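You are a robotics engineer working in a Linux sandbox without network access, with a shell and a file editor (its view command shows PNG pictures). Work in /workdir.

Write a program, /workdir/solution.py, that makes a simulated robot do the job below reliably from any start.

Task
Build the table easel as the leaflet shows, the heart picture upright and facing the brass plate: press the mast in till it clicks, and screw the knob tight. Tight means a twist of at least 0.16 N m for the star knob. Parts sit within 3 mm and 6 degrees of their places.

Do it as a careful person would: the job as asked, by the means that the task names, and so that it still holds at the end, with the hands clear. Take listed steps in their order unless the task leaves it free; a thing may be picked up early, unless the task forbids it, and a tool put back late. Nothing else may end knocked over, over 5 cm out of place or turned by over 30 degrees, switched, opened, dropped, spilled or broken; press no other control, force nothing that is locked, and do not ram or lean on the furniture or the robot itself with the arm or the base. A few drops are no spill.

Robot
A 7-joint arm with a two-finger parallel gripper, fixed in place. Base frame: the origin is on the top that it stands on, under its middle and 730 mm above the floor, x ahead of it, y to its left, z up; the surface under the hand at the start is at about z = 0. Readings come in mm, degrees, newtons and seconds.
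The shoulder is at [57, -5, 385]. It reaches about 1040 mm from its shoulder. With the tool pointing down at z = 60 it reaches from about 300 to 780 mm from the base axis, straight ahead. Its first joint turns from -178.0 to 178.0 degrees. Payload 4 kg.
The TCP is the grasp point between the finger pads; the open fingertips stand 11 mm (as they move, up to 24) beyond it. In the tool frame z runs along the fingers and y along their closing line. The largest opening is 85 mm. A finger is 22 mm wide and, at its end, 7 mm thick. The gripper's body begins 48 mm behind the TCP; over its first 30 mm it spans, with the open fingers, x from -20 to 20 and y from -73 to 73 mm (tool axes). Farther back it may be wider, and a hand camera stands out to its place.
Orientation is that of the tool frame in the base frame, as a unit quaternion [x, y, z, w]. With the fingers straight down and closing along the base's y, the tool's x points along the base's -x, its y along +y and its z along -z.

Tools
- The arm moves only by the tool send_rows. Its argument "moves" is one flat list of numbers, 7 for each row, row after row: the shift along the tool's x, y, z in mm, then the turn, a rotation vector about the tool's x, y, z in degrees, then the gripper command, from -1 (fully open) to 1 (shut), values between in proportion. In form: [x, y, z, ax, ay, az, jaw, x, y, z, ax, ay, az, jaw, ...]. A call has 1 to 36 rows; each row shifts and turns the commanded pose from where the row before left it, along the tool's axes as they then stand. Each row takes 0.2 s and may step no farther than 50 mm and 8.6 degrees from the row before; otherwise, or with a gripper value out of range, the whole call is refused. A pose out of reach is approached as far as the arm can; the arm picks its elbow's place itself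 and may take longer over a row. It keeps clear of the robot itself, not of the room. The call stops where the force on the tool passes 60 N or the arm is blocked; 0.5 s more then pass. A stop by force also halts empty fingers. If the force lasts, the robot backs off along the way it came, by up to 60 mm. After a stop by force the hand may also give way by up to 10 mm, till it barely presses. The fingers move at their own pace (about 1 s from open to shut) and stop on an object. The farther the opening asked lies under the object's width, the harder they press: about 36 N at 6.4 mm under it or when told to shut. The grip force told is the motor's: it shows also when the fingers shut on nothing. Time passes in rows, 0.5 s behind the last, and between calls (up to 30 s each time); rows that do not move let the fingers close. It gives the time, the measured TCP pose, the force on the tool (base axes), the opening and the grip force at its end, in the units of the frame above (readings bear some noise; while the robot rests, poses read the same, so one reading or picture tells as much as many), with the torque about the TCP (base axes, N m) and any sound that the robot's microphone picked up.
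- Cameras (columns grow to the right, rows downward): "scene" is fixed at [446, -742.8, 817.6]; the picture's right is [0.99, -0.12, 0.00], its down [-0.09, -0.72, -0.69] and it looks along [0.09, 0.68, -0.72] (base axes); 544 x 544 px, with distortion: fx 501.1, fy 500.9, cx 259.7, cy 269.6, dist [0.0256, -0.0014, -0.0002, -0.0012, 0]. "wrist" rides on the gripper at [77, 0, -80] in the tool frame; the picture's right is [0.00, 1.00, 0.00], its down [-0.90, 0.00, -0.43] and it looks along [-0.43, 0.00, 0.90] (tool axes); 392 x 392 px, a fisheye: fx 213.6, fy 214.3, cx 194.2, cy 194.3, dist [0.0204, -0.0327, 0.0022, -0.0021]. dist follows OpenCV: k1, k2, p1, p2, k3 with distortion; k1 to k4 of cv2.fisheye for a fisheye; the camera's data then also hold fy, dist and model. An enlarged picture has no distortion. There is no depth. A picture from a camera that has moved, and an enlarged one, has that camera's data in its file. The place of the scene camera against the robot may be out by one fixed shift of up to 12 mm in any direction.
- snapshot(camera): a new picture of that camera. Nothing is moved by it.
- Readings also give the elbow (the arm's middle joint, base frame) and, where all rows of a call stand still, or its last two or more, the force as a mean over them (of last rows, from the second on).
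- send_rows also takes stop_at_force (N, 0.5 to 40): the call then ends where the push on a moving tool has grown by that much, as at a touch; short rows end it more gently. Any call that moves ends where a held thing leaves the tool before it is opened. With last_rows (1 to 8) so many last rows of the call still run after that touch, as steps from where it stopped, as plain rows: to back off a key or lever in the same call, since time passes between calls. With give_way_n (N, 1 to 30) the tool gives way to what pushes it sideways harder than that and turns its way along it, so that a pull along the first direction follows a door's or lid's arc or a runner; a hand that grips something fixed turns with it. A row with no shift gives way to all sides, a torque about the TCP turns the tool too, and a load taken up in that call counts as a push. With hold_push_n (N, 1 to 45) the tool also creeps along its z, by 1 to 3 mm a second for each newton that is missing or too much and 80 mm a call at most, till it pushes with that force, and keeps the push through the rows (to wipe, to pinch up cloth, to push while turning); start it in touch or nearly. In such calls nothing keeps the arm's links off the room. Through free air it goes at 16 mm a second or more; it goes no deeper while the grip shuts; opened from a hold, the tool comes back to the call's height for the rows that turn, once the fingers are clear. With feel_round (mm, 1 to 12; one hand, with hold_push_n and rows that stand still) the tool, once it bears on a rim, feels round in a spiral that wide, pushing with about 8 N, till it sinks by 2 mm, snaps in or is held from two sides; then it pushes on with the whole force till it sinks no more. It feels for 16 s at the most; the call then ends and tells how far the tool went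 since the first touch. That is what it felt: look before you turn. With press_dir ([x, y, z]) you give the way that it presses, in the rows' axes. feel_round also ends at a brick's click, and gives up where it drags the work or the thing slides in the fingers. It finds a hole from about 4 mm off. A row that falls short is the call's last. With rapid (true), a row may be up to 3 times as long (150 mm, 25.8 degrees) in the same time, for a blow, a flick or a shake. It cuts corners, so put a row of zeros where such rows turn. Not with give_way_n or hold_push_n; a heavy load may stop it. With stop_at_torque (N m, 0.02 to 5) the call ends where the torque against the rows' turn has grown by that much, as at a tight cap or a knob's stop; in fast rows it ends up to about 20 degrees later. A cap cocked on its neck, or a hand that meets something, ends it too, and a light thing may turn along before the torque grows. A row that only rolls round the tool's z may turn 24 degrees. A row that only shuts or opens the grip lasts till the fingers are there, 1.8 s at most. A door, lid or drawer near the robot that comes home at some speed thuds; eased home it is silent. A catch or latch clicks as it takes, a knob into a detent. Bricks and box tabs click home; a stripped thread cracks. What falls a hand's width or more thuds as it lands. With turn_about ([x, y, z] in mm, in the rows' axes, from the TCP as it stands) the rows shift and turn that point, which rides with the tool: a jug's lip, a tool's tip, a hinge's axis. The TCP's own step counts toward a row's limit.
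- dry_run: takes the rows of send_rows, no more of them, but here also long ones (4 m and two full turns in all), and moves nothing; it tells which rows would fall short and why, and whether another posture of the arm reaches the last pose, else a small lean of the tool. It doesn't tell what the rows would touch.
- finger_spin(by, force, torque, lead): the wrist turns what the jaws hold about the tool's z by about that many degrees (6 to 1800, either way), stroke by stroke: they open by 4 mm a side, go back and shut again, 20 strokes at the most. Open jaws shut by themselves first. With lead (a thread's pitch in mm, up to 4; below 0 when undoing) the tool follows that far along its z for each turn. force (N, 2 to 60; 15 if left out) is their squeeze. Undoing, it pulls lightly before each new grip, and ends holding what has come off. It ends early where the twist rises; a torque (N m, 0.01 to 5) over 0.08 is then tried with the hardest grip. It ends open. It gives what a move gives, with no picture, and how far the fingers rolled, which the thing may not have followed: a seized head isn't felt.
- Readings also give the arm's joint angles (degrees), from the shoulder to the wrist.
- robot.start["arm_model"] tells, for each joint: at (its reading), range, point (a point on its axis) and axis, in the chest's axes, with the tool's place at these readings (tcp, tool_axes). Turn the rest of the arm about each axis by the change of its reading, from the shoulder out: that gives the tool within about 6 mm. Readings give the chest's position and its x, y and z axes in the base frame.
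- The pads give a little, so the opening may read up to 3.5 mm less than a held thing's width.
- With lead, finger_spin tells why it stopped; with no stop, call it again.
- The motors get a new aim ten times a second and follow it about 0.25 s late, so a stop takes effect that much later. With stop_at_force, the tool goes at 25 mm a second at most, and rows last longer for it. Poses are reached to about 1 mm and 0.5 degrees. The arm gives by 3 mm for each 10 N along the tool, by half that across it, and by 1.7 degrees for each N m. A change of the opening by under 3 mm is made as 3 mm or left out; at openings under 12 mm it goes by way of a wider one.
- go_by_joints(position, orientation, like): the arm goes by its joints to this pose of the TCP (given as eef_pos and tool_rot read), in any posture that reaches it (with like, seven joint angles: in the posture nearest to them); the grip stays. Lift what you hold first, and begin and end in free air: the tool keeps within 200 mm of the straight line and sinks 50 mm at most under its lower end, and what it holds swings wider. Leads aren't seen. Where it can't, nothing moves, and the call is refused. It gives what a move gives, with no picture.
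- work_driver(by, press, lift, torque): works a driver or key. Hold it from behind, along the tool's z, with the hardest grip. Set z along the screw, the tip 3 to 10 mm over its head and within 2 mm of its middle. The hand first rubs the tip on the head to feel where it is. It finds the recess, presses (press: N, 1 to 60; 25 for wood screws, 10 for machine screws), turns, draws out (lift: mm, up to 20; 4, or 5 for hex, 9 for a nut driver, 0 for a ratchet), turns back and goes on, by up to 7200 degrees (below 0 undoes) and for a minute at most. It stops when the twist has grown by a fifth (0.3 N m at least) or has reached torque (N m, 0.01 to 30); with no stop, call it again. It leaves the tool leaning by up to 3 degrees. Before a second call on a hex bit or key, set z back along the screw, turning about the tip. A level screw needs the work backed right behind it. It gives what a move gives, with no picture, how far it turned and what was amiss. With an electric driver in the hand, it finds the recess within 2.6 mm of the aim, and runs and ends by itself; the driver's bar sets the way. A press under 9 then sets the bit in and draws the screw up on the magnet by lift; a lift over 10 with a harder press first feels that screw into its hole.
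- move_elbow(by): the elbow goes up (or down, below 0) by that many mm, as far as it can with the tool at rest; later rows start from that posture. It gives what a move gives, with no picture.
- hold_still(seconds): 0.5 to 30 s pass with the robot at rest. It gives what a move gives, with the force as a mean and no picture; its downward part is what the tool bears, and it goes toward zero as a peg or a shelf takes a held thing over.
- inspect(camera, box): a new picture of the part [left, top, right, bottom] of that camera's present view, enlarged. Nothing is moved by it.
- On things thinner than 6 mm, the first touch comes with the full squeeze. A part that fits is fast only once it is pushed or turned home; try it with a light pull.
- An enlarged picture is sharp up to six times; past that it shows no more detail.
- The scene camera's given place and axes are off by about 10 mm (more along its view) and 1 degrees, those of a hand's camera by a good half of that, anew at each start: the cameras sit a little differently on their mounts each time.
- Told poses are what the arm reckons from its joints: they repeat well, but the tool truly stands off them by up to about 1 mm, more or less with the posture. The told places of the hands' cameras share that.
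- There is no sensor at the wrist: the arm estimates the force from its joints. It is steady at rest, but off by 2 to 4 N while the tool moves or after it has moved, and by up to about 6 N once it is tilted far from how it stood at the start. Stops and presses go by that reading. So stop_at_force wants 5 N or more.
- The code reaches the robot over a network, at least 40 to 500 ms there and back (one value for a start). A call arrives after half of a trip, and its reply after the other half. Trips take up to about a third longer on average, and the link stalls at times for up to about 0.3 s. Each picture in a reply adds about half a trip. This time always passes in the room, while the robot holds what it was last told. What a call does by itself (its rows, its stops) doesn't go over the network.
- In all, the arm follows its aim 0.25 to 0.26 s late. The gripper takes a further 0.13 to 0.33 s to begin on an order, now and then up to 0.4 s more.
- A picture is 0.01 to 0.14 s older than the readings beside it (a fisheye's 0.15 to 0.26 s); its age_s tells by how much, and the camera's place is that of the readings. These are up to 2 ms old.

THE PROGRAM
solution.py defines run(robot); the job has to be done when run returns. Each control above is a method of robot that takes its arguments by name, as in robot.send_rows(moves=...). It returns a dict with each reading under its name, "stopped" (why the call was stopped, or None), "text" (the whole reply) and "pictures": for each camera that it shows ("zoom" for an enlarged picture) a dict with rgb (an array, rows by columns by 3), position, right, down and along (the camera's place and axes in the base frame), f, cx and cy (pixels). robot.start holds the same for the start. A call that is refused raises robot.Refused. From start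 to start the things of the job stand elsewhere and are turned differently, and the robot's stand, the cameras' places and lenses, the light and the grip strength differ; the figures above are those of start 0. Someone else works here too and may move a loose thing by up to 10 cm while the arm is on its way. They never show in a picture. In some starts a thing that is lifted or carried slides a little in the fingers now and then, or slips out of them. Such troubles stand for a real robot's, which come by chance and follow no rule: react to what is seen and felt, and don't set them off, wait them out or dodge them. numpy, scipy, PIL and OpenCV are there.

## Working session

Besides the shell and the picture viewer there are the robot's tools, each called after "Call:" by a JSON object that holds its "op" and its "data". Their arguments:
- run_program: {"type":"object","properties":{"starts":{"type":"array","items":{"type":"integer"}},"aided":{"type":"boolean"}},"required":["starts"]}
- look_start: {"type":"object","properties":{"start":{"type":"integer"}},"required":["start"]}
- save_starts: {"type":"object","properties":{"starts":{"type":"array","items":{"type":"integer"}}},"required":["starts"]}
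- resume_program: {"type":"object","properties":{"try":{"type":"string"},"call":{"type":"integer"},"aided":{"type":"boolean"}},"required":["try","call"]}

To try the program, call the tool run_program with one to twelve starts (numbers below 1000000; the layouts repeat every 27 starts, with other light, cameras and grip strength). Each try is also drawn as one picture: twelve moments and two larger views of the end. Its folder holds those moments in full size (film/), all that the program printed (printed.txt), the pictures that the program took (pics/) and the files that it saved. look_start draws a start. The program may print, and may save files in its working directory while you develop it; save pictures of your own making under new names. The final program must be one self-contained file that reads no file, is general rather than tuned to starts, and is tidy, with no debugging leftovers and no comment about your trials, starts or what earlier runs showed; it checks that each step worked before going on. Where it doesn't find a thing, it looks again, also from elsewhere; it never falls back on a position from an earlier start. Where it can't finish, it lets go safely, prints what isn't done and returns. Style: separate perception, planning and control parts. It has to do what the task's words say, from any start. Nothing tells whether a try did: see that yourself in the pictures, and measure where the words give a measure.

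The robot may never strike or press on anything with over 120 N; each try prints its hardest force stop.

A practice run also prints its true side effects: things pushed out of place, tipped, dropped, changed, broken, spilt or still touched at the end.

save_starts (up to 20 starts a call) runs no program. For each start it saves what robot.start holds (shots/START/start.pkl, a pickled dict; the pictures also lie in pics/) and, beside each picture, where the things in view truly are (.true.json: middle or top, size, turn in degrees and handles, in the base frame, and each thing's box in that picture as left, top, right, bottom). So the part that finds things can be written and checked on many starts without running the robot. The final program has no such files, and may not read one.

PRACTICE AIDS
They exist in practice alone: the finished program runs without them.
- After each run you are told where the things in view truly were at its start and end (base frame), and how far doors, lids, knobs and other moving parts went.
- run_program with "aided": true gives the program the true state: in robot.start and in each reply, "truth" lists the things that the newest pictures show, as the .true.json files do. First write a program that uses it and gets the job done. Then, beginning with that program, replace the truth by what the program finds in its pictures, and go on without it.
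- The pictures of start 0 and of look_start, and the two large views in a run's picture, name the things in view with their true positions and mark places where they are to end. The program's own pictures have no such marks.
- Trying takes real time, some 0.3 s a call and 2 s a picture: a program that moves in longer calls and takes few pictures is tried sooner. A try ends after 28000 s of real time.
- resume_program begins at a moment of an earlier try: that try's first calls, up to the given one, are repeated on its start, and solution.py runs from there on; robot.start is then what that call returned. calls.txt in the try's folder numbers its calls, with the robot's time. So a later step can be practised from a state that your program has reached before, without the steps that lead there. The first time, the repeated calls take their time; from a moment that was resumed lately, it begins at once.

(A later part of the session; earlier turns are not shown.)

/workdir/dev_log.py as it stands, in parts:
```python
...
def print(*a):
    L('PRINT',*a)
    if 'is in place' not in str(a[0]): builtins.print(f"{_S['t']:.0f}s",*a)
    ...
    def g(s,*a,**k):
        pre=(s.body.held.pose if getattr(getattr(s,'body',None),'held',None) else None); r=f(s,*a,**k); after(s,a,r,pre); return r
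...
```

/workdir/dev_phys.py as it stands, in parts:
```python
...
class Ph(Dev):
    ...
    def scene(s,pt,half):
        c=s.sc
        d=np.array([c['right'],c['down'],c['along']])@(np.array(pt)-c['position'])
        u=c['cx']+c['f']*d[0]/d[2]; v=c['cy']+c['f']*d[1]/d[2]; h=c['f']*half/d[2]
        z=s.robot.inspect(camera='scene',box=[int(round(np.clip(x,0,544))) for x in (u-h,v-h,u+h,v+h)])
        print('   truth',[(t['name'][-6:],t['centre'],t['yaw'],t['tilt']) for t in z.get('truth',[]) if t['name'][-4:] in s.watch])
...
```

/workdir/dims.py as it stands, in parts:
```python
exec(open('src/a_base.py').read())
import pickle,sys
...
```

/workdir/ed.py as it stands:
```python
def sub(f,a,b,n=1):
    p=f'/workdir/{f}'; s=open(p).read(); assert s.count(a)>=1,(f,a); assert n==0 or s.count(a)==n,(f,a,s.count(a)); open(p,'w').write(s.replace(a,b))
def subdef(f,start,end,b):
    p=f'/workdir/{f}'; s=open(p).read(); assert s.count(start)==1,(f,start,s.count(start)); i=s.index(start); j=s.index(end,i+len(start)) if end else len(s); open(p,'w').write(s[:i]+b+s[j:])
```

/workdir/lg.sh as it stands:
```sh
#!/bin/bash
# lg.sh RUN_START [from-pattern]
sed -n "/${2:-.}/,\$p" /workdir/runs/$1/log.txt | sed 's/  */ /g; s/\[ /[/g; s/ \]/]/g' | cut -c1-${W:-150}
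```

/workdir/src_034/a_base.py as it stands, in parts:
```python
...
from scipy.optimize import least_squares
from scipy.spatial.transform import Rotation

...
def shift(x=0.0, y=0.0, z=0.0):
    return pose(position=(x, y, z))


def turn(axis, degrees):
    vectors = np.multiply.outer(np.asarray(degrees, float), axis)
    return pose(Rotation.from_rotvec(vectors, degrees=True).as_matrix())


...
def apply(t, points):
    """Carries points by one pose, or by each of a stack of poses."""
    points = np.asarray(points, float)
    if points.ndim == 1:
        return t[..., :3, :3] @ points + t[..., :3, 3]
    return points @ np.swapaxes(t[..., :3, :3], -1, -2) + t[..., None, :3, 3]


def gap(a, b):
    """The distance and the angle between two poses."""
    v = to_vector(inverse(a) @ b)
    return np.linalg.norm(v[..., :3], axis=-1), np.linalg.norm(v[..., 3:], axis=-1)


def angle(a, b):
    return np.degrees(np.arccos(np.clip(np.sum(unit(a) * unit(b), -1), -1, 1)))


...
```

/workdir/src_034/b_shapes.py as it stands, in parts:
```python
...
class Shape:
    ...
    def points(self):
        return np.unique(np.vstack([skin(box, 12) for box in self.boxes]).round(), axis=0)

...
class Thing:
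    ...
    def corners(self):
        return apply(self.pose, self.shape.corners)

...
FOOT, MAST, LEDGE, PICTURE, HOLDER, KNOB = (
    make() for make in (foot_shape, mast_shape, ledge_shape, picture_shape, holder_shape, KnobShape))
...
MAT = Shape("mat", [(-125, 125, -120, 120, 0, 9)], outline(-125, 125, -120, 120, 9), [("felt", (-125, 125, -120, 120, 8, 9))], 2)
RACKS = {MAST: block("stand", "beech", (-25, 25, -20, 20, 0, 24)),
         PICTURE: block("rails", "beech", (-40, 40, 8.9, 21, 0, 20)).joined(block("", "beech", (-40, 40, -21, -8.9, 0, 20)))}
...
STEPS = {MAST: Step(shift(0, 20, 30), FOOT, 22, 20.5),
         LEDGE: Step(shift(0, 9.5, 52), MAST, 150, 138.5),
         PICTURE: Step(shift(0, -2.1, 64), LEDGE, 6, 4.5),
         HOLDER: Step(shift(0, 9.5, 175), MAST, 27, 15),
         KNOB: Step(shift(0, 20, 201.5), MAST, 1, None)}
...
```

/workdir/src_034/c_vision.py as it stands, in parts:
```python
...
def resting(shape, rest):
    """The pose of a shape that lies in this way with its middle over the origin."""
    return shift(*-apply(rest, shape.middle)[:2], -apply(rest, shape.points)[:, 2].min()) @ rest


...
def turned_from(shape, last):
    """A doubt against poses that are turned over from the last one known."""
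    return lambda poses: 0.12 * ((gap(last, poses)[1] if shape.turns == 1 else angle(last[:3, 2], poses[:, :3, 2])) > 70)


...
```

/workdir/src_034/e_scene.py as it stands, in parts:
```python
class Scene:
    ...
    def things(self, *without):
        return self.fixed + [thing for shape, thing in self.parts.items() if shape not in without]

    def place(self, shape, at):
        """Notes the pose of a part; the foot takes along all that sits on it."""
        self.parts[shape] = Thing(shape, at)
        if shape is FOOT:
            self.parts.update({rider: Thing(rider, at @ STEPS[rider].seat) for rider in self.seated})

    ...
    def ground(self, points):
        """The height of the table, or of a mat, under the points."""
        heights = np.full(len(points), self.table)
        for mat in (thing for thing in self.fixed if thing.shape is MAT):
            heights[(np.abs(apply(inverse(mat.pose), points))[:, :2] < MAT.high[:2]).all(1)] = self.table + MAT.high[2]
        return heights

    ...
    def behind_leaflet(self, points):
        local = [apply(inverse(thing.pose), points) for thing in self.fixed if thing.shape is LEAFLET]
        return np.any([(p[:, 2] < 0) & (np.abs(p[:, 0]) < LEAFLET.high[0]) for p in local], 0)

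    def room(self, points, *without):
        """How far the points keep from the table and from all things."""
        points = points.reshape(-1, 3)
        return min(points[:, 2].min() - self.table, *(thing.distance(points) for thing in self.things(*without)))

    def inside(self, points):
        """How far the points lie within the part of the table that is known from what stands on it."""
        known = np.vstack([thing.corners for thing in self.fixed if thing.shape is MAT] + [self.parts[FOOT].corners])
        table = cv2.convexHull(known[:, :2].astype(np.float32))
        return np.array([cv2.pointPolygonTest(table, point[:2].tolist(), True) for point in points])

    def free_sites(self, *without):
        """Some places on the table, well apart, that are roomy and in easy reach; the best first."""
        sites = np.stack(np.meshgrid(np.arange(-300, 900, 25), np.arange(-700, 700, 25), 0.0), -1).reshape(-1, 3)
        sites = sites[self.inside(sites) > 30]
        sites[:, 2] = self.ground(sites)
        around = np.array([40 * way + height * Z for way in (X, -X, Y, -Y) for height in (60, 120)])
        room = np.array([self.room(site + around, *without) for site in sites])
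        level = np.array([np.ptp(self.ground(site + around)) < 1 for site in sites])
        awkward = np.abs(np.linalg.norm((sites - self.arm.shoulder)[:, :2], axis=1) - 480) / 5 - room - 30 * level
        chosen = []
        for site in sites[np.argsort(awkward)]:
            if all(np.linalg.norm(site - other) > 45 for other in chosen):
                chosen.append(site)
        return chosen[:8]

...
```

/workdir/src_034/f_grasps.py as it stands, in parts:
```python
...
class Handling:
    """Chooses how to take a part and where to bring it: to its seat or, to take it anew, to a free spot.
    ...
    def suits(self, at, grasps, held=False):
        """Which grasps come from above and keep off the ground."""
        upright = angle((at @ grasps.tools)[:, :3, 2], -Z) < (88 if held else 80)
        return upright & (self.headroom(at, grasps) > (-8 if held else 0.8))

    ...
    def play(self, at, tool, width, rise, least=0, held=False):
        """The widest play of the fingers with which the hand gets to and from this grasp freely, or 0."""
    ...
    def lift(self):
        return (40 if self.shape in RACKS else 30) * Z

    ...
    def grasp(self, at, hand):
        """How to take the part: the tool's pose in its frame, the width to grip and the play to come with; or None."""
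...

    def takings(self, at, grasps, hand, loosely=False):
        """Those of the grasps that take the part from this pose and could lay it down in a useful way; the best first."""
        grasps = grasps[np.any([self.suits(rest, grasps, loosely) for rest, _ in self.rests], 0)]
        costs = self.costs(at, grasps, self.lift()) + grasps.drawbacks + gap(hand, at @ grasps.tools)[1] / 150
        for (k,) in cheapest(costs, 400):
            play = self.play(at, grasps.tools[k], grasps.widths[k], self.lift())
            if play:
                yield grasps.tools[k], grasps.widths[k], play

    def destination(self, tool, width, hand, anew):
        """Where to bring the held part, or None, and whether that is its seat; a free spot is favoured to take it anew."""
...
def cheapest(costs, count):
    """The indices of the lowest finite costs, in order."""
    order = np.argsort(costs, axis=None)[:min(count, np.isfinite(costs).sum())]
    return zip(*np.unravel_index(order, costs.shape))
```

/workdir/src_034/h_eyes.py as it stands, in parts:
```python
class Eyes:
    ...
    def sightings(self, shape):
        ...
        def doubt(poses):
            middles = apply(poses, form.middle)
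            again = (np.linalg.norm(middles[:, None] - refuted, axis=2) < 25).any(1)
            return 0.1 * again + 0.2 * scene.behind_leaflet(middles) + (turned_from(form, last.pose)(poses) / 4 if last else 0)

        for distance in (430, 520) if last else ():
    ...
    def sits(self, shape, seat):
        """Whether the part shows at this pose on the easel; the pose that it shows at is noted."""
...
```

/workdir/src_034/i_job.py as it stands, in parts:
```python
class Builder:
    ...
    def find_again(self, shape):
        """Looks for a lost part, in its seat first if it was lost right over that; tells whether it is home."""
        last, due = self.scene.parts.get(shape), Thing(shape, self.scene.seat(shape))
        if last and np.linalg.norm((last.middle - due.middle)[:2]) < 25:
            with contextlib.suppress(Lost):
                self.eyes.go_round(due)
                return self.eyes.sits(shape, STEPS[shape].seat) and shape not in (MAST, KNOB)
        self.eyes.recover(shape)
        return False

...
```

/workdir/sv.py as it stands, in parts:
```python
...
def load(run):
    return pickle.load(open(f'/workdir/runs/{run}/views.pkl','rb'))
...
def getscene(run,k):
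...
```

```bash
cd /workdir && W=170 ./lg.sh 034_start61 "DROP star" | grep -v "swing\|arrived" | head -70; echo ------; W=170 ./lg.sh 034_start57 "DROP star" | grep -v "swing\|arrived" | head -70
```

```text
 397 DROP star knob 0.98 [488.1 17.1 236.1]
 400 grip 0.0 29.7 [-0.6, 0.0, 0.7] 
 402 PRINT The star knob: it slipped out of the fingers.
 403 line 51 off [-1.1 -0.9 1.2] 0.1 F [-0.6 -0.2 1.6] 
 407 easel v52 0.17 err [0.4 -0.1 -0.1] yaw 0.7 tilt 0.3/0 mast [0. 0. -0. 0. -0. -0.] ledge [0.1 -0. 0. -0. -0. 0.1] picture [-0. 0.2 -0. 0. -0.1 0.1] top holder [0.6 -0
 407 sits v53 True [0.9 -0.7 -0.2 -0.8 0.3 -17.6] 0.60 err [0.4 0.3 -0.3] yaw 0.2 tilt 0.8/0
 407 GRASP star knob [0. 0. 14.] lean 1 w32 +32
 415 search star knob n=1 v54 -0.08 [469.2 -24.1 10.3] err [-18.8 -42.1 -201.7] yaw 18.9 tilt 0.0/0 0s
 419 search star knob n=1 v55 0.31 [288.4 -35.4 21.5] err [-199.6 -53.4 -190.5] yaw 9.2 tilt 47.0/0 2s
 419 search star knob n=1L v55 0.29 [341.6 1.9 22.4] err [-146.4 -16.1 -189.6] yaw 28.1 tilt 31.7/0 12s
 441 search star knob n=1 v56 0.24 [324.2 -28. 22.] err [-163.8 -46. -190.] yaw -11.5 tilt 47.0/0 1s
 441 search star knob n=1L v56 0.21 [324.7 -26.7 25.3] err [-163.3 -44.7 -186.7] yaw -6.4 tilt 59.0/0 5s
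 456 search star knob n=2 v57 0.38 [609.2 198.2 23.4] err [121.2 180.2 -188.6] yaw -2.2 tilt 90.0/0 5s
 456 search star knob n=2L v57 0.30 [606.3 192.6 31.9] err [118.3 174.6 -180.1] yaw 10.1 tilt 107.6/0 27s
 491 search star knob n=1 v58 0.05 [614.8 170.9 14.8] err [126.8 152.9 -197.2] yaw 12.0 tilt 90.0/0 1s
 491 search star knob n=1L v58 0.14 [615.8 173. 16.] err [127.8 155. -196.] yaw 9.0 tilt 81.5/0 5s
 506 search star knob n=4 v62 0.27 [974.2 170.8 12.5] err [486.2 152.8 -199.5] yaw 11.0 tilt 47.0/0 9s
 519 search star knob n=8 v66 0.29 [663.9 761.7 12.9] err [175.9 743.7 -199.1] yaw -16.9 tilt 47.0/0 19s
 542 search star knob n=12 v70 0.32 [780.4 118.2 22.] err [292.4 100.2 -190.] yaw 8.1 tilt 47.0/0 32s
 577 search star knob n=16 v74 0.34 [3.9 -553.8 12.5] err [-484.1 -571.8 -199.5] yaw 18.9 tilt 47.0/0 42s
 612 search star knob n=1 v75 0.27 [-2.4 -522.7 14.8] err [-490.4 -540.7 -197.2] yaw 3.6 tilt 90.0/0 1s
 612 search star knob n=1L v75 0.31 [-12.7 -522.4 8.6] err [-500.7 -540.4 -203.4] yaw -24.7 tilt 45.7/0 4s
 612 search star knob n=1 v76 0.24 [-2.5 -522.9 14.8] err [-490.5 -540.9 -197.2] yaw 3.5 tilt 90.0/0 1s
 612 search star knob n=1L v76 0.33 [-38.1 -525. 16.8] err [-526.1 -543. -195.2] yaw -1.3 tilt 102.6/0 4s
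 612 search star knob n=1 v77 0.26 [-51.4 -512.5 14.8] err [-539.4 -530.5 -197.2] yaw 26.1 tilt 90.0/0 1s
 612 search star knob n=1L v77 0.35 [-49.6 -515.1 21.5] err [-537.6 -533.1 -190.5] yaw 3.3 tilt 102.6/0 3s
 612 GRASP star knob [0. 0. 14.] lean 20 w32 +32
 632 search star knob n=1 v78 -0.05 [-61.1 -498.6 10.3] err [-549.1 -516.6 -201.7] yaw 8.8 tilt 180.0/0 1s
 636 search star knob n=1 v79 0.40 [-175. -403.1 14.3] err [-663. -421.1 -197.7] yaw -3.5 tilt 90.0/0 2s
 636 search star knob n=1L v79 0.32 [-134.6 -434. 17.2] err [-622.6 -452. -194.8] yaw 14.2 tilt 91.7/0 10s
 652 search star knob n=1 v80 0.21 [-185.6 -395.2 14.3] err [-673.6 -413.2 -197.7] yaw 15.1 tilt 90.0/0 1s
 652 search star knob n=1L v80 0.34 [-193. -387.4 15.2] err [-681. -405.4 -196.8] yaw -7.7 tilt 103.8/0 4s
 652 search star knob n=1 v81 0.24 [-205.8 -374.5 14.3] err [-693.8 -392.5 -197.7] yaw 12.5 tilt 90.0/0 1s
 652 search star knob n=1L v81 0.36 [-202.9 -378.1 16.9] err [-690.9 -396.1 -195.1] yaw -0.6 tilt 103.8/0 4s
 652 GRASP star knob [0. 0. 9.] lean 17 w32 +32
 670 search star knob n=1 v82 0.20 [-220.4 -397.5 14.3] err [-708.4 -415.5 -197.7] yaw 14.2 tilt 90.0/0 1s
 670 search star knob n=1 v83 0.23 [-223.3 -394.7 14.1] err [-711.3 -412.7 -197.9] yaw 15.8 tilt 90.0/0 1s
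 670 GRASP star knob [0. 0. 16.5] lean 30 w32 +32
 682 search star knob n=1 v84 0.15 [-210.5 -375.3 14.3] err [-698.5 -393.3 -197.7] yaw 13.3 tilt 90.0/0 1s
 687 search star knob n=1 v85 0.34 [-184.7 -247.3 14.3] err [-672.7 -265.3 -197.7] yaw 13.4 tilt 90.0/0 1s
 687 search star knob n=1L v85 0.31 [-231.4 -214.5 13.5] err [-719.4 -232.5 -198.5] yaw 3.0 tilt 69.3/0 8s
 701 search star knob n=1 v86 0.31 [-203.7 -226.7 14.3] err [-691.7 -244.7 -197.7] yaw -15.6 tilt 90.0/0 1s
 701 search star knob n=1L v86 0.35 [-211.9 -229.3 13.9] err [-699.9 -247.3 -198.1] yaw -18.0 tilt 105.8/0 5s
 701 search star knob n=1 v87 0.30 [-185.3 -223. 14.8] err [-673.3 -241. -197.2] yaw 12.5 tilt 90.0/0 1s
 701 search star knob n=1L v87 0.50 [-204.6 -223.3 19.6] err [-692.6 -241.3 -192.4] yaw 25.6 tilt 108.5/0 5s
 701 GRASP star knob [0. 0. 14.] lean 19 w32 +32
 720 search star knob n=1 v88 0.22 [-247.2 -202.6 14.3] err [-735.2 -220.6 -197.7] yaw -22.6 tilt 90.0/0 1s
 720 search star knob n=1 v89 0.29 [-253.1 -196.1 14.4] err [-741.1 -214.1 -197.6] yaw 0.8 tilt 90.0/0 1s
 720 GRASP star knob [0. 0. 16.5] lean 45 w32 +32
 728 search star knob n=1 v90 0.16 [-279.4 -238.7 14.3] err [-767.4 -256.7 -197.7] yaw 21.6 tilt 90.0/0 1s
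 734 search star knob n=1 v91 0.35 [-310. -205.4 14.8] err [-798. -223.4 -197.2] yaw 15.0 tilt 90.0/0 2s
 734 search star knob n=1L v91 0.30 [-354.9 -93.9 13.9] err [-842.9 -111.9 -198.1] yaw -4.8 tilt 59.0/0 8s
 746 search star knob n=1 v92 0.20 [-341. -218.4 14.8] err [-829. -236.4 -197.2] yaw 9.0 tilt 90.0/0 1s
 746 search star knob n=1L v92 0.34 [-345.4 -214.1 18.2] err [-833.4 -232.1 -193.8] yaw 29.8 tilt 97.5/0 2s
 746 search star knob n=1 v93 0.25 [-367.1 -193.2 14.8] err [-855.1 -211.2 -197.2] yaw 14.3 tilt 90.0/0 1s
 746 search star knob n=1L v93 0.35 [-350.4 -205.4 11.5] err [-838.4 -223.4 -200.5] yaw -9.8 tilt 102.2/0 4s
 746 GRASP star knob [0. 0. 11.5] lean 6 w32 +32
 761 search star knob n=1 v94 0.10 [-388.7 -185.7 14.8] err [-876.7 -203.7 -197.2] yaw -9.4 tilt 90.0/0 0s
 765 search star knob n=1 v95 0.35 [-395.9 -217. 14.8] err [-883.9 -235. -197.2] yaw -16.9 tilt 90.0/0 2s
 765 search star knob n=1L v95 0.28 [-397. -178. 14.7] err [-885. -196. -197.3] yaw -5.3 tilt 62.4/0 8s
 781 search star knob n=1 v96 0.02 [-382.9 -182.2 12.5] err [-870.9 -200.2 -199.5] yaw -19.9 tilt 47.0/0 1s
 781 search star knob n=1L v96 -0.01 [-379.9 -180.9 11.8] err [-867.9 -198.9 -200.2] yaw 12.7 tilt 36.1/0 3s
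 796 search star knob n=2 v97 0.30 [-163.2 -340.5 14.3] err [-651.2 -358.5 -197.7] yaw 10.4 tilt 90.0/0 3s
 796 search star knob n=2L v97 0.26 [-171.4 -332.9 19.2] err [-659.4 -350.9 -192.8] yaw 13.4 tilt 90.1/0 16s
 820 search star knob n=1 v98 0.02 [-139.8 -329. 14.8] err [-627.8 -347. -197.2] yaw 12.4 tilt 90.0/0 1s
 820 search star knob n=1L v98 -0.02 [-158.7 -308.3 12.9] err [-646.7 -326.3 -199.1] yaw -25.6 tilt 26.1/0 2s
 833 search star knob n=4 v102 0.30 [749.2 355.9 23.3] err [261.2 337.9 -188.7] yaw 23.5 tilt 90.0/0 9s
 846 search star knob n=8 v106 0.30 [663.5 759.9 12.5] err [175.5 741.9 -199.5] yaw 19.5 tilt 47.0/0 21s
 871 search star knob n=12 v110 0.29 [769.3 109.7 19.3] err [281.3 91.7 -192.7] yaw 10.7 tilt 180.0/0 36s
 905 search star knob n=16 v114 0.30 [663.5 759.9 12.5] err [175.5 741.9 -199.5] yaw 19.5 tilt 47.0/0 49s
------
 379 DROP star knob 0.5 [585.9 427.1 163.8]
 380 grip 42.1 0.1 [-1.0, 0.2, 0.1] thud
 382 grip 0.0 27.3 [-1.0, 0.3, 0.2] 
 383 PRINT The star knob: it slipped out of the fingers.
 390 search star knob n=1 v48 0.55 [561.7 477.8 10.3] err [1.7 -1.2 -0.7] yaw -0.2 tilt 0.0/180 2s
 398 search star knob n=1 v49 0.56 [559.8 477.8 10.6] err [-0.2 -1.2 -0.4] yaw -0.4 tilt 180.0/180 1s
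 398 GRASP none
 416 search star knob n=1 v50 0.64 [560.1 478.3 10.8] err [0.1 -0.7 -0.2] yaw -0.5 tilt 180.0/180 1s
 416 GRASP none
 416 GRASP none
 416 GRASP none
 416 GRASP star knob [-0. 0. 6.5] lean 7 w32 +24
 416 MOVE drag [560.1 478.3 10.8] [610.1 353.3 10.3] turn 0 lean 0 w12
 458 line 58 6.0 off [0. -0.2 8.] 0.4 F [-1. -0.2 1.7] STOP 
 463 wiped off [1.2 4.5 0.] [-1.8 3.7 8.4] 
 466 line 50 off [-0.9 -3.9 -6.4] 0.7 F [-0.4 0.3 -0.4] 
 473 search star knob n=1 v51 0.52 [611.1 373.1 10.9] err [1.1 0.1 -0.1] yaw -1.0 tilt 180.0/180 1s
 473 search star knob n=1 v52 0.58 [611.1 373.2 11.1] err [1.1 0.2 0.1] yaw -0.8 tilt 180.0/180 1s
 473 GRASP star knob [-0. 0. 6.5] lean 15 w32 +14
 485 search star knob n=1 v53 0.56 [610.5 373.2 11.2] err [0.5 0.2 0.2] yaw -0.5 tilt 180.0/180 1s
 493 grip 31.7 41.7 [-0.4, 1.5, 0.7] 
 496 in hand v54 [0.5 0.3 0. -0. -1.6 -0.1] 0.43 err [0.4 0.8 0.3] yaw 0.6 tilt 178.4/179
 496 DEST None False
 501 in hand v55 [0.1 0.1 0.1 0. -0.1 0.] 0.44 err [1.2 0.9 0.5] yaw 0.1 tilt 179.8/178
 501 DEST None False
 507 line 13 5.0 off [0.4 0.3 5.3] 0.3 F [-0.5 1.4 2.1] STOP 
 510 GRASP star knob [0. -0. 6.5] lean 15 w32 +14
 528 search star knob n=1 v56 0.62 [609.5 373.4 10.4] err [-0.5 0.4 -0.6] yaw -2.1 tilt 180.0/180 1s
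 536 grip 31.2 41.6 [0.6, 0.6, 2.7] 
 539 in hand v57 [-1. 0.1 0.4 0. -2.9 0.8] 0.34 err [0.5 0.6 -0.3] yaw -2.8 tilt 177.1/180
 539 DEST None False
 544 in hand v58 [0.3 0.1 -0.3 -0.1 0.9 -1.9] 0.40 err [0.3 0.3 -0.1] yaw -0.9 tilt 179.2/177
 544 DEST None False
 550 line 12 5.0 off [0.5 0.2 4.6] 0.3 F [-0.2 1.3 2.9] STOP 
 553 GRASP star knob [0. -0. 6.5] lean 8 w32 +24
 562 search star knob n=1 v59 0.60 [608.4 372.3 11.] err [-0.6 -0.7 -0.] yaw -1.7 tilt 179.9/180 1s
 570 grip 32.0 42.1 [0.0, 0.8, 1.6] 
 572 in hand v60 [-0.2 0.3 -0.1 -0. 0.2 0.3] 0.38 err [-1.1 -1. 0.1] yaw -2.0 tilt 179.6/180
 572 DEST None False
 577 in hand v61 [-0.3 0.1 0.2 0. -0.1 0.9] 0.43 err [-0.1 -0.5 -0.1] yaw -2.8 tilt 179.9/179
 577 DEST None False
 583 line 14 5.0 off [-0.1 -0.2 5.9] 0.4 F [0.2 2. 2.4] STOP 
 586 GRASP star knob [-0. -0. 6.5] lean 8 w32 +24
 603 search star knob n=1 v62 0.60 [609.2 372.2 10.9] err [0.2 -0.8 -0.1] yaw -1.5 tilt 180.0/180 0s
 611 grip 32.0 41.7 [0.4, 0.8, 2.2] 
 614 in hand v63 [0.3 0.5 0.3 -0. -1.9 -1.8] 0.47 err [0.6 0.1 0.5] yaw 0.2 tilt 178.1/180
 614 DEST None False
 619 in hand v64 [0.3 0. -0.3 0.3 0. -0.1] 0.47 err [1.2 -0.2 0.7] yaw 0.9 tilt 179.6/179
 619 DEST None False
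 624 line 12 5.0 off [-0.2 0.7 5.2] 0.2 F [-1.1 0.8 2.3] STOP 
 628 GRASP star knob [0. 0. 6.5] lean 7 w32 +24
 634 search star knob n=1 v65 0.59 [609. 372.8 11.1] err [1. -0.2 0.1] yaw -1.0 tilt 180.0/180 1s
 642 grip 32.0 41.9 [-0.8, 0.1, 1.7] 
 645 in hand v66 [0.3 0.5 0.3 0.4 -2.7 -0.4] 0.49 err [0.9 -0.2 0.4] yaw -0.5 tilt 177.2/180
 645 DEST None False
 650 in hand v67 [0.2 -0. -0.1 -0.3 0.9 -0.4] 0.49 err [1.3 0.3 0.7] yaw 0.5 tilt 178.9/177
 650 DEST None False
 655 line 13 5.0 off [0.5 -0.5 5.7] 0.2 F [1. 0.5 2.9] STOP 
 658 GRASP star knob [-0. -0. 6.5] lean 8 w32 +24
 677 search star knob n=1 v68 0.59 [608.4 372.6 10.8] err [-0.6 0.6 -0.2] yaw -0.6 tilt 180.0/180 1s
 685 grip 32.0 41.9 [0.5, 0.3, 2.6] 
 688 in hand v69 [0.1 0.2 -0. -0. -0.5 0.2] 0.39 err [0.5 -0. -0.1] yaw -0.8 tilt 179.5/180
 688 DEST None False
 692 in hand v70 [0.1 -0.2 -0.1 0. -0.8 -0.1] 0.32 err [-0.2 -0.5 0.1] yaw -0.7 tilt 179.2/179
 692 DEST None False
 698 line 13 5.0 off [0.7 0.2 5.5] 0.4 F [-0.5 0.9 2.3] STOP 
 701 GRASP star knob [0. 0. 6.5] lean 30 w32 +9
 716 search star knob n=1 v71 0.53 [607.7 372.1 10.9] err [-1.3 -0.9 -0.1] yaw 2.2 tilt 180.0/180 1s
 724 grip 30.7 41.4 [0.7, 0.7, 1.8] 
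 727 in hand v72 [-1.3 0.2 1.5 0. -0.6 0.6] 0.42 err [0.9 1. -0.3] yaw 0.6 tilt 179.2/180
```

View /workdir/runs/034_start61/film.png

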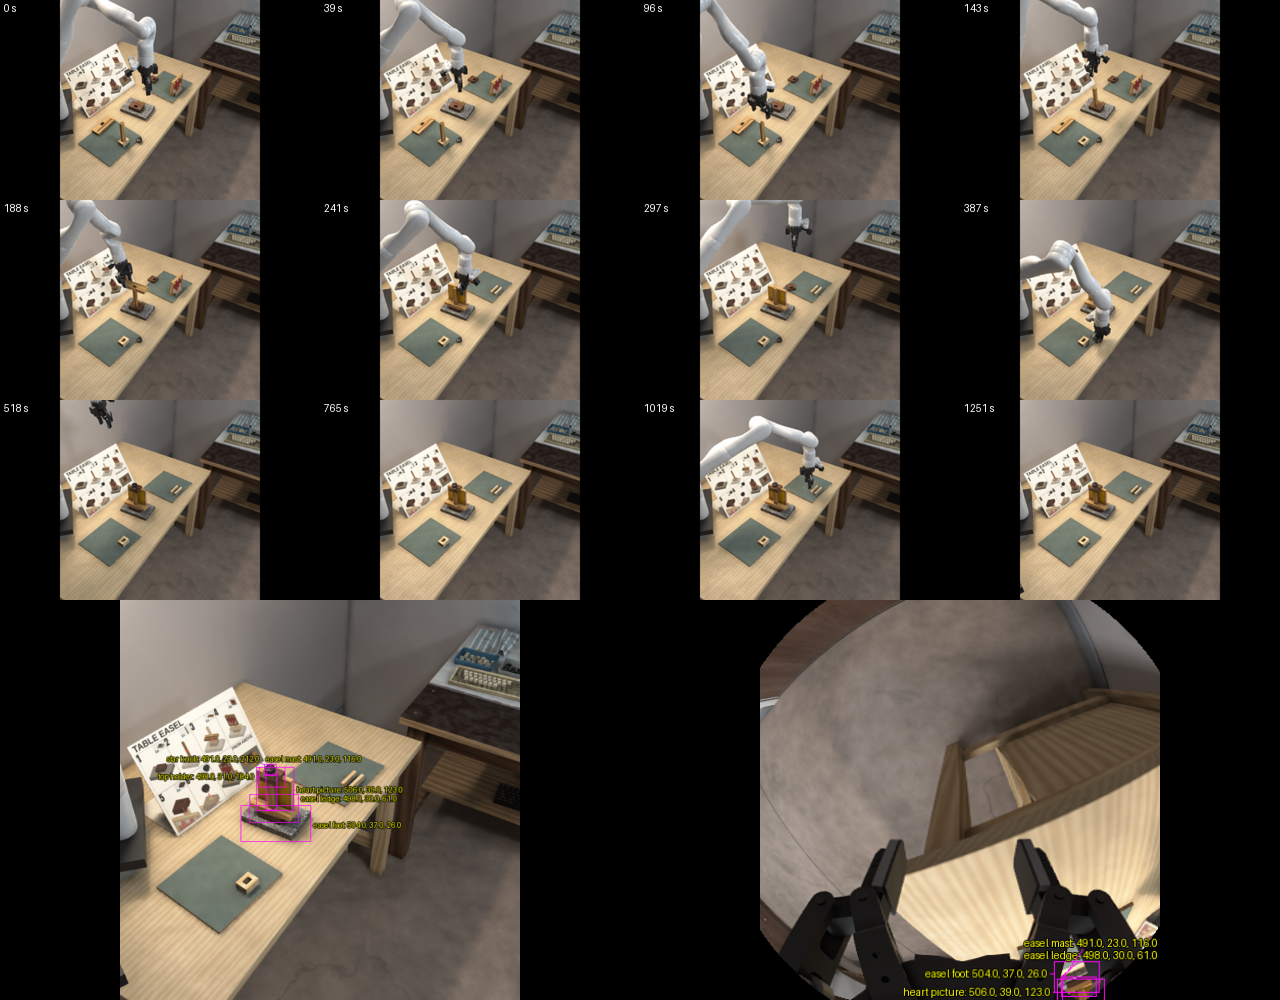

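```bash
cd /workdir && sed -n '/^def score/,$p' src/c_vision.py
```

```text
def score(*arguments):
    return evidence(*arguments)[0]


def weighed(merits, amounts):
    """Scores of rival poses, in which of two that fit alike the one that accounts for more edge is better."""
    return merits * (amounts / (amounts.max() + 1e-9)) ** 0.4


def distinct(shape, poses, scores, apart, count):
    """The indices of the best poses that differ by more than a distance."""
    order = np.argsort(-scores)[:3000]
    corners, chosen = apply(poses[order], shape.corners[[0, 3, 5]]), []
    while len(order) and len(chosen) < count:
        chosen.append(order[0])
        keep = np.linalg.norm(corners - corners[0], axis=2).max(1) > apart
        order, corners = order[keep], corners[keep]
    return chosen


def climb(views, shape, seeds, spread, slack, others=(), axes=np.eye(3), doubt=lambda poses: 0):
    """Improves poses by random steps that shrink from the spread on."""
    random = np.random.default_rng(0)
    finest = 1.2 / max(view.project(apply(seeds[0], shape.middle))[1].clip(0.2, 8) for view in views)
    size = 1.0
    while True:
        steps = random.normal(size=(max(40, 500 // len(seeds)), 6)) * spread * size
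        steps[0] = 0
        pivots = pose(axes, apply(seeds, shape.middle))[:, None]
        tries = pivots @ from_vector(steps) @ inverse(pivots) @ seeds[:, None]
        every = tries.reshape(-1, 4, 4)
        scores = (score(views, shape, every, max(slack * size, finest), others) - doubt(every)).reshape(len(seeds), -1)
        seeds, scores = tries[np.arange(len(seeds)), scores.argmax(1)], scores.max(1)
        seeds = seeds[distinct(shape, seeds, scores, slack, max(4, int(0.7 * len(seeds))))]
        size *= 0.75
        if slack * size < 0.6 * finest:
            return seeds


def resting(shape, rest):
    """The pose of a shape that lies in this way with its middle over the origin."""
    return shift(*-apply(rest, shape.middle)[:2], -apply(rest, shape.points)[:, 2].min()) @ rest


def draped(shape, at, ground):
    """The pose tilted and raised so that it follows the ground under its lower corners."""
    corners = apply(at, shape.corners)
    low = corners[np.argsort(corners[:, 2])[:4]]
    pivot, heights = low.mean(0), np.broadcast_to(np.atleast_2d(ground(low))[0], 4)
    along_x, along_y, z = np.linalg.lstsq(np.c_[np.radians(low - pivot)[:, :2], np.ones(4)], heights, rcond=None)[0]
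    return from_vector([*pivot[:2], z, along_y, -along_x, 0]) @ shift(*-pivot) @ at


def alike(shape, at):
    """The poses at which a shape looks as it does at this one."""
    return at @ turn(Z, np.arange(shape.turns) * 360 / shape.turns)


def nearest_rest(thing):
    return min(RESTS[thing.shape], key=lambda rest: angle(rest[2, :3], thing.pose[2, :3]))


def lay_out(views, shape, rest, sites, step):
    """Poses of a shape at rest on the sites, at all turns; sites that show none of its colours are left out."""
    rest = resting(shape, rest)
    middles, likely = sites + apply(rest, shape.middle), np.zeros(len(sites), bool)
    for view in views:
        pixels, scale = view.project(middles)
        near = view.shows(middles, shape.radius / 2)
        if near.any():
            tint = view.likeness[np.unique(shape.marks[3])].max(0) * view.open
            tint = blur(tint, min(30, shape.radius * np.median(scale[near]) / 5))
            likely[near] |= tint[tuple(pixels[near].astype(int).clip(0, view.size - 1).T[::-1])] > 0.15
    span = 360 / shape.turns if angle(rest[:3, 2], Z) < 1 else 360
    across = np.linalg.norm(np.ptp(apply(rest, shape.corners), axis=0)[:2])
    count = int(np.ceil(np.radians(span) * across / 2.4 / step))
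    turns = np.float32(turn(Z, np.arange(count) * span / count) @ rest)
    return (np.float32(pose(position=sites[likely]))[:, None] @ turns).reshape(-1, 4, 4)


def clashes(part, others):
    """Whether a part reaches deep into another thing; the racks have holes for it."""
    points = apply(part.pose, part.shape.points)
    return part.shape in STEPS and any(thing.distance(points) < (-3 if thing.shape is MAT else -9)
                                       for thing in others if thing.shape not in RACKS.values())


def search(views, shape, rests, ground, centre, radius, hints=(), others=(), doubt=lambda poses: 0, tilt=None):
    """The best score and pose of a shape within the radius: at one of the rests or, if clearly so, off it by some tilt."""
    tilt = (0 if shape is KNOB else 5 if shape in STEPS else 0.7) if tilt is None else tilt
    step = 3 if shape is KNOB and radius < 100 else 3 + 0.12 * np.prod(shape.high - shape.low) ** (1 / 3)
    ticks = np.arange(-radius, radius + 1, step)
    sites = np.stack(np.meshgrid(centre[0] + ticks, centre[1] + ticks, 0.0), -1).reshape(-1, 3)
    sites = sites[np.linalg.norm((sites - centre)[:, :2], axis=1) <= radius]
    sites = np.unique(np.vstack([sites + np.outer(heights, Z) for heights in np.atleast_2d(ground(sites))]), axis=0)
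    flat, merits = np.zeros((0, 4, 4)), np.zeros(0)
    for rest in rests:
        laid = lay_out(views, shape, rest, sites, step)
        for some in np.array_split(laid, len(laid) // 100000 + 1) if len(laid) else ():
            flat, merits = np.r_[flat, some], np.r_[merits, score(views, shape, some, 0.6 * step) - doubt(some)]
            best = np.argsort(-merits)[:3000]
            flat, merits = flat[best], merits[best]
    if not len(flat):
        return 0.0, None
    flat = flat[distinct(shape, flat, merits, 2 * step, 40)]
    loose = [*hints, *flat, *(draped(shape, at, ground) for at in flat[:12] if tilt == 5)]
    found, swing = [], np.degrees(step / shape.radius) / 2
    for seeds, sag, lean in [(flat, 0, 0)] * (tilt <= 5) + [(np.array(loose), 2, tilt)] * (tilt > 0):
        spread = np.array([step / 2, step / 2, sag, lean, lean, swing])
        for at in climb(views, shape, seeds, spread, 0.6 * step, doubt=doubt):
            at = fit(views, [Thing(shape, at)], list(others), (5, 5, 0.6 + sag, 0.15 + lean, 0.15 + lean, 3))[0]
            found.append((at, np.sum(doubt(at[None])) + 0.04 * (lean > 0) + 0.08 * clashes(Thing(shape, at), others)))
    return best_of(views, shape, *zip(*found), 0.5, others)


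def leanings(shape):
    """All the ways that a part may lean, about 20 degrees apart."""
    ups = [turn(Z, a)[:3, :3] @ turn(Y, e)[:3, 2] for e in range(0, 181, 18)
           for a in np.arange(0, 360 / shape.turns, 90 / max(0.25, np.ceil(4 * np.sin(np.radians(e)) - 1e-6)))]
    return [inverse(frame(up, up + (0.3, 1, 0.1))) for up in ups]


def search_fallen(views, shape, ground, centre, radius, hints=(), others=(), doubt=lambda poses: 0):
    """The best score and pose of a part that lies in any way or leans on something."""
    merit, at = search(views, shape, RESTS[shape], ground, centre, radius, hints, others, doubt)
    if merit > 0.42:
        return merit, at
    hints = [*hints] + [at] * (at is not None)
    rival = search(views, shape, leanings(shape), ground, centre, radius, hints, others, doubt, 8)
    return max((merit, at), rival, key=lambda found: found[0])


def best_of(views, shape, poses, doubts, slack, others):
    """The score and pose of the best of some fits."""
    merits, amounts = np.hstack([evidence(views, shape, at[None], slack, others) for at in poses])
    best = np.argmax(weighed(merits, amounts) - doubts)
    return merits[best] - doubts[best], poses[best]


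def stud_proof(view, mast, others):
    """Above 0 if the mast's stud shows more golden than its wood, below 0 if it should and doesn't; else 0."""
    stud, wood = (apply(mast.pose, skin(box, spacing, True)) for box, spacing in zip(MAST.boxes[[2, 0]], (1.5, 6)))
    shown = [points[view.shows(points) & ~hidden(view, [mast, view.hand, *others], points)] for points in (stud, wood)]
    if not all(map(len, shown)):
        return 0.0
    golden = np.float32(np.log(blur(view.rgb, 1.2) + 12) @ (-1, 2, -1))
    on_stud, on_wood = (lookup(golden, view.project(points)[0][None]) for points in shown)
    return 4000 * len(shown[0]) / len(stud) * np.clip(np.percentile(on_stud, 80) - np.median(on_wood) - 0.1, -0.1, 0.1)


def which_way(view, thing, others, favour):
    """The pose of a part, of those that fill the same space, that the view proves best; the given one has a favour."""
    shape = thing.shape
    rivals = [Thing(shape, fit([view], [Thing(shape, at)], others, (1, 1, 0.6, 0.5, 0.5, 1))[0]) for at in thing.pose @ LIKES[shape]]
    merits = [proof(view, rival, others) + (stud_proof(view, rival, others) if shape is MAST else 0) for rival in rivals]
    return rivals[np.argmax(merits + favour * np.eye(len(rivals))[0])].pose


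def turned_from(shape, last):
    """A doubt against poses that are turned over from the last one known."""
    return lambda poses: 0.12 * ((gap(last, poses)[1] if shape.turns == 1 else angle(last[:3, 2], poses[:, :3, 2])) > 70)


def find_held(view, cargo, others=()):
    """The best score and pose of a part between the pads; it may have slid along them or swung about their axis."""
    shape, hand, axes = cargo.shape, view.hand, view.hand.pose[:3, :3]
    fingers = [Thing(Shape("pads", hand.shape.boxes[[0, 1, 4, 5]]), hand.pose), *others]
    pads, spin = hand.pose @ shift(z=hand.shape.high[2] - 8), 10 * (shape is KNOB)
    slides = [(x, 0, z, 0, swing, 0) for x in range(-12, 13, 3) for z in range(-9, 16, 3) for swing in range(-45, 46, 3)]
    seeds = pads @ from_vector([np.zeros(6), *slides]) @ inverse(pads) @ cargo.pose
    if shape in (LEDGE, PICTURE, HOLDER):
        level = unit(np.cross(axes[:, 1], Z))
        seeds = np.r_[seeds, pose(position=np.arange(-1.6, 1.6, 0.03)[:, None] * shape.radius * level) @ cargo.pose]

    def doubt(poses):
        spine = shape.corners * ((0, 0, 1) if spin else 1)
        moved = np.linalg.norm(apply(poses, spine) - apply(cargo.pose, spine), axis=2).mean(1)
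        return 0.025 * np.sqrt(moved.clip(0, 16)) + 0.0008 * spin * angle(poses[:, :3, 2], cargo.pose[:3, 2]).clip(0, 12)

    seeds = seeds[distinct(shape, seeds, weighed(*evidence([view], shape, seeds, 2, fingers)) - doubt(seeds), 4, 12)]
    seeds = climb([view], shape, np.array([cargo.pose, *seeds]), np.array((1.5, 0, 1.5, 0, 1.5, spin)), 2, fingers, axes)
    seeds = [*seeds, *(shift(z=-sag) @ cargo.pose for sag in (0, 1.5, 3, 4.5, 6))]
    seeds += [pads @ turn(Y, swing) @ inverse(pads) @ cargo.pose for swing in (-9, -6, -3, 3, 6, 9)]
    spread = (1.5, 0.4, 1.5, 0.06, 0.6 if spin else 1.5, 0.06 + spin)
    found = np.array([fit([view], [Thing(shape, at)], fingers, spread, axes=axes)[0] for at in seeds])
    return best_of([view], shape, found, doubt(found), 0.3, fingers)


def true_mount(told, sightings, foot):
    """How the camera truly sits on the hand, from views of the foot; also the foot's pose and the worst misfit."""
    def misfits(x):
        mount, where = told @ from_vector(x[:6]), foot.pose @ from_vector(x[6:])
        out = [x[:6] / (6, 6, 8, 0.7, 0.7, 0.7), where[2, 3:], np.degrees(where[:2, 2]) / 0.1]
        for view, seen, firmness in sightings:
            seen = Thing(FOOT, view.hand.pose @ mount @ inverse(view.pose) @ seen)
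            off = np.r_[apply(where, FOOT.middle) - seen.middle, to_vector(where @ inverse(seen.pose))[3:]]
            doubt = np.linalg.inv(firmness + 1e-3 * np.eye(6)) + np.diag(np.square([0.4, 0.4, 0.4, 0.1, 0.1, 0.1]))
            out.append(np.linalg.solve(np.linalg.cholesky(doubt), off))
        return np.concatenate(out)

    best = least_squares(misfits, np.zeros(12))
    return told @ from_vector(best.x[:6]), foot.pose @ from_vector(best.x[6:]), np.abs(best.fun).max()
```

```bash
cd /workdir && W=150 ./lg.sh 034_start57 " 727 " | grep -v "swing\|arrived" | head -60
```

```text
 727 in hand v72 [-1.3 0.2 1.5 0. -0.6 0.6] 0.42 err [0.9 1. -0.3] yaw 0.6 tilt 179.2/180
 727 DEST None False
 733 in hand v73 [0. -0. 0. 0.3 0. 0.4] 0.39 err [0.6 1.2 -0.5] yaw -0.4 tilt 179.6/180
 733 DEST [465.9 255.2 17.6] False
 733 low 29 z 71 q [110. 95. 60. 112. -32. 13. -98.] 2s
 746 in hand v74 [0. 0.1 -0.1 0.2 -0.4 0.4] 0.40 err [0. -0.4 -0.7] yaw 1.3 tilt 90.3/89
 746 DEST [465.9 255.2 17.5] False
 751 line 8 5.0 off [-0.6 -0.2 -0.3] 0.4 F [-0.5 3.7 1.1] 
 754 GRASP star knob [0. 0. 14.] lean 53 w32 +32
 791 line 185 off [-0.2 2.2 0.6] 0.6 F [-1.3 -2.2 1.4] 
 793 search star knob n=1 v75 0.36 [473.5 249.7 15.1] err [-0.5 0.7 -0.9] yaw 0.8 tilt 90.0/90 0s
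 801 grip 31.7 42.1 [0.3, -1.5, 2.3] 
 804 in hand v76 [0.2 0. -0.5 0. 0.1 -1.3] 0.27 err [-0.4 -0.2 -0.6] yaw 1.4 tilt 90.1/90
 804 DEST [456.4 427. 201.2] True
 804 low none 10s
 823 in hand v77 [0.3 0.1 0.2 -0.6 2.8 -0.8] 0.48 err [-0. 0.8 -0.2] yaw -4.4 tilt 2.8/1
 823 easel v78 0.32 err [-0.5 0.6 -0.7] yaw -0.2 tilt 0.0/0 mast [-0. 0. -0.1 0. -0. -0.] ledge [-0.1 0.1 0. 0. 0. -0.5] picture [0.1 0.3 0.1 0.1 -0. 
 823 DEST [455.5 428.5 200.7] True
 830 line 14 6.0 off [0.4 -0.8 8.] 0.6 F [0.1 2.2 1.5] STOP 
 833 line 3 off [0.5 -0.1 -3.2] 0.1 F [4.8 3.3 -2.7] 
 834 line 1 off [0.4 -0. -0.2] 0.1 F [3.7 2.1 2.1] 
 838 easel v79 0.36 err [0.2 0.1 -0.8] yaw -0.5 tilt 0.1/0 mast [-0.1 -0.1 -0. -0. -0. 0.1] ledge [0. 0.1 -0. 0. -0. -0.1] picture [-0.1 0.1 0. 0.1 0.
 838 sits v80 True [-1. -0.3 0.8 -1.1 1.1 6.6] 0.54 err [-0.4 -0.2 -0.8] yaw -7.9 tilt 1.5/0
 853 grip 30.7 42.0 [0.2, 0.0, 1.7] 
 857 easel v81 0.31 err [0.3 -0.1 -0.8] yaw -0.4 tilt 0.0/0 mast [-0.1 -0.1 -0. -0. -0. -0.] ledge [0. -0. 0. 0. 0. -0.] picture [0.4 0.1 0. 0.1 0.1 -
 857 sits v82 False [-0.2 0. 3. -3.9 -5.7 14.] 0.59 err [-0.9 0.4 1.9] yaw -0.2 tilt 6.8/0
 857 PRINT The star knob: it isn't down and tight.
 857 easel v83 0.31 err [0.2 -0.1 -0.9] yaw -0.3 tilt 0.0/0 mast [-0.1 -0. -0. -0. -0. -0.] ledge [0. -0. 0. 0. 0. -0.1] picture [0.3 0.1 0. 0.1 0.2 -
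 857 sits v84 True [-0.9 0.4 -0.8 -0.4 -0.2 14.1] 0.58 err [-0.6 0.3 0.4] yaw -0.2 tilt 0.4/0
 870 grip 30.7 41.9 [-0.1, -2.5, 3.0] 
 874 easel v85 0.32 err [0. 0.2 -0.9] yaw -0.4 tilt 0.0/0 mast [-0.1 -0. -0. -0. -0. -0.] ledge [0. 0.1 0. 0. 0. -0.1] picture [0.2 0.2 0. 0.1 0.2 -0.
 874 sits v86 True [-0.2 -0.1 0.3 -0.8 -1.4 14.4] 0.55 err [-0.3 0.2 -0.8] yaw 0.0 tilt 1.6/0
 874 PRINT The star knob is in place.
```

```bash
cd /workdir && export OMP_NUM_THREADS=1 OPENBLAS_NUM_THREADS=1 && python3 - <<'E'
from ed import *
sub('src/i_job.py','''                return self.eyes.sits(shape, STEPS[shape].seat) and shape not in (MAST, KNOB)
''','''                return self.eyes.sits(shape, STEPS[shape].seat) and shape is not MAST or shape is KNOB
''')
sub('src/a_base.py','from scipy.spatial.transform','from scipy.spatial import ConvexHull\nfrom scipy.spatial.transform')
subdef('src/e_scene.py','    def inside(self, points):','    def free_sites','''    def inside(self, points):
        """How far the points lie within the part of the table that is known from what stands on it."""
        known = [thing for thing in self.things(*STEPS) if thing.shape in (MAT, FOOT, *RACKS.values())]
        if not known:
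            return np.zeros(len(points))
        rims = ConvexHull(np.vstack([thing.corners[:, :2] for thing in known])).equations
        return -(points[:, :2] @ rims[:, :2].T + rims[:, 2]).max(1)

''')
sub('src/h_eyes.py','''            return 0.1 * again + 0.2 * scene.behind_leaflet(middles) + (turned_from(form, last.pose)(poses) / 4 if last else 0)
''','''            astray = np.maximum(scene.behind_leaflet(middles), np.clip(-scene.inside(middles) / 130 - 1, 0, 1))
            return 0.1 * again + 0.2 * astray + (turned_from(form, last.pose)(poses) / 4 if last else 0)
''')
subdef('src/f_grasps.py','    def takings(self','        for (k,) in cheapest(costs, 400):\n            play = self.play(at, grasps.tools[k]','''    def takings(self, at, grasps, hand, loosely=False):
        """Those of the grasps that take the part from this pose and could lay it down in a useful way; the best first."""
        leans = np.min([np.where(self.suits(rest, grasps, loosely), angle((rest @ grasps.tools)[:, :3, 2], -Z), np.inf)
                        for rest, _ in self.rests], 0)
        grasps, leans = grasps[np.isfinite(leans)], leans[np.isfinite(leans)]
        costs = self.costs(at, grasps, self.lift()) + grasps.drawbacks + gap(hand, at @ grasps.tools)[1] / 150 + (leans / 45) ** 2
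''')
E
cat sv.py | head -30; cat > t36.py <<'E'
# offline: parts lying in awkward ways -> is there a grasp, and a destination for it?
from sv import *
import time
rng=np.random.default_rng(1)
S={'knob':KNOB,'holder':HOLDER,'ledge':LEDGE,'mast':MAST}
for name in sys.argv[1].split(','):
  shape=S[name]; tally=collections.Counter(); t0=time.time()
  for run in ('034_start57','034_start58','034_start64','034_start65','034_start66'):
    V=load(run); k=next(k for k,v in enumerate(V) if v[1][4] and name in v[1][4][0][0])
    for j in range(3):
        sc,tool,w,_=getscene(run,k)
        rest=turn(X,180) if shape is not MAST else turn([X,Y][j%2],90)
        while True:
            p=np.array([rng.uniform(150,850),rng.uniform(-300,550),0.]); p[2]=sc.ground(p[None])[0]
            at=shift(*p)@turn(Z,rng.uniform(0,360))@resting(shape,rest)
            if sc.inside(p[None])[0]>0 and sc.room(apply(at,shape.points)+8*Z,shape)>5: break
        sc.place(shape,at); H=Handling(sc,shape); g=H.grasp(at,tool)
        if g is None: tally['none']+=1; continue
        goal,final=H.destination(g[0],g[1],at@g[0],False)
        tally['direct' if final else 'nodest' if goal is None else 'stop']+=1
  print(name,dict(tally),f'{time.time()-t0:.0f}s')
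E
(SRC=src_034 python3 t36.py knob,holder,ledge,mast > o1.txt &) ; python3 t36.py knob,holder,ledge,mast; sleep 20; echo old; cat o1.txt
```

```text
# usage: sv.py RUN_START v1 v2 ... -> v/sv.png
import sys
from lib import *
SH={s.name:s for s in (FOOT,MAST,LEDGE,PICTURE,HOLDER,KNOB,LEAFLET,MAT,*RACKS.values())}
def load(run):
    return pickle.load(open(f'/workdir/runs/{run}/views.pkl','rb'))
def getview(V,k):
    p,(me,tool,w,things,cargo,seated),fits=V[k]
    v=View(p,Thing(hand_shape(round(w)),tool),me)
    return v,[Thing(SH[n],a) for n,a in things if n in SH],[Thing(SH[n],a) for n,a in cargo],[Thing(SH[n],a) for n,a in fits if a is not None and n in SH]
if __name__=='__main__':
    V=load(sys.argv[1]); ims=[]
    for a in sys.argv[2:]:
        raw=a.endswith('r'); k=int(a.rstrip('r'))
        v,things,cargo,fits=getview(V,k)
        im=draw(v,[] if raw else fits,640/v.size,cargo)
        cv2.putText(im,a,(5,20),0,.7,(0,0,255),2); ims.append(im)
    n=min(3,len(ims)); 
    while len(ims)%n: ims.append(ims[0]*0)
    cv2.imwrite('v/sv.png',np.vstack([np.hstack(ims[i:i+n]) for i in range(0,len(ims),n)]))
def getscene(run,k):
    V=load(run); p,(me,tool,w,things,cargo,seated),fits=V[k]; S=dict(SH,wall=WALL,pedestal=PEDESTAL.shape)
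    import os; f=f'/workdir/runs/{run}/start.pkl'
    sc=Scene(Arm(pickle.load(open(f if os.path.exists(f) else f'/workdir/shots/{int(run.split("start")[1])%27}/start.pkl','rb')))); sc.fixed=[]
    for n,a in things:
        if S[n] in STEPS or S[n] is FOOT: sc.parts[S[n]]=Thing(S[n],a)
        else: sc.fixed.append(Thing(S[n],a))
    sc.seated=[S[n] for n in seated[0]]; sc.table=sc.parts[FOOT].pose[2,3]
    return sc,tool,w,[Thing(S[n],a) for n,a in cargo]
knob {'stop': 8, 'nodest': 6, 'none': 1} 113s
holder {'stop': 14, 'nodest': 1} 152s
ledge {'stop': 14, 'none': 1} 109s
mast {'direct': 11, 'none': 2, 'stop': 2} 40s
old
```

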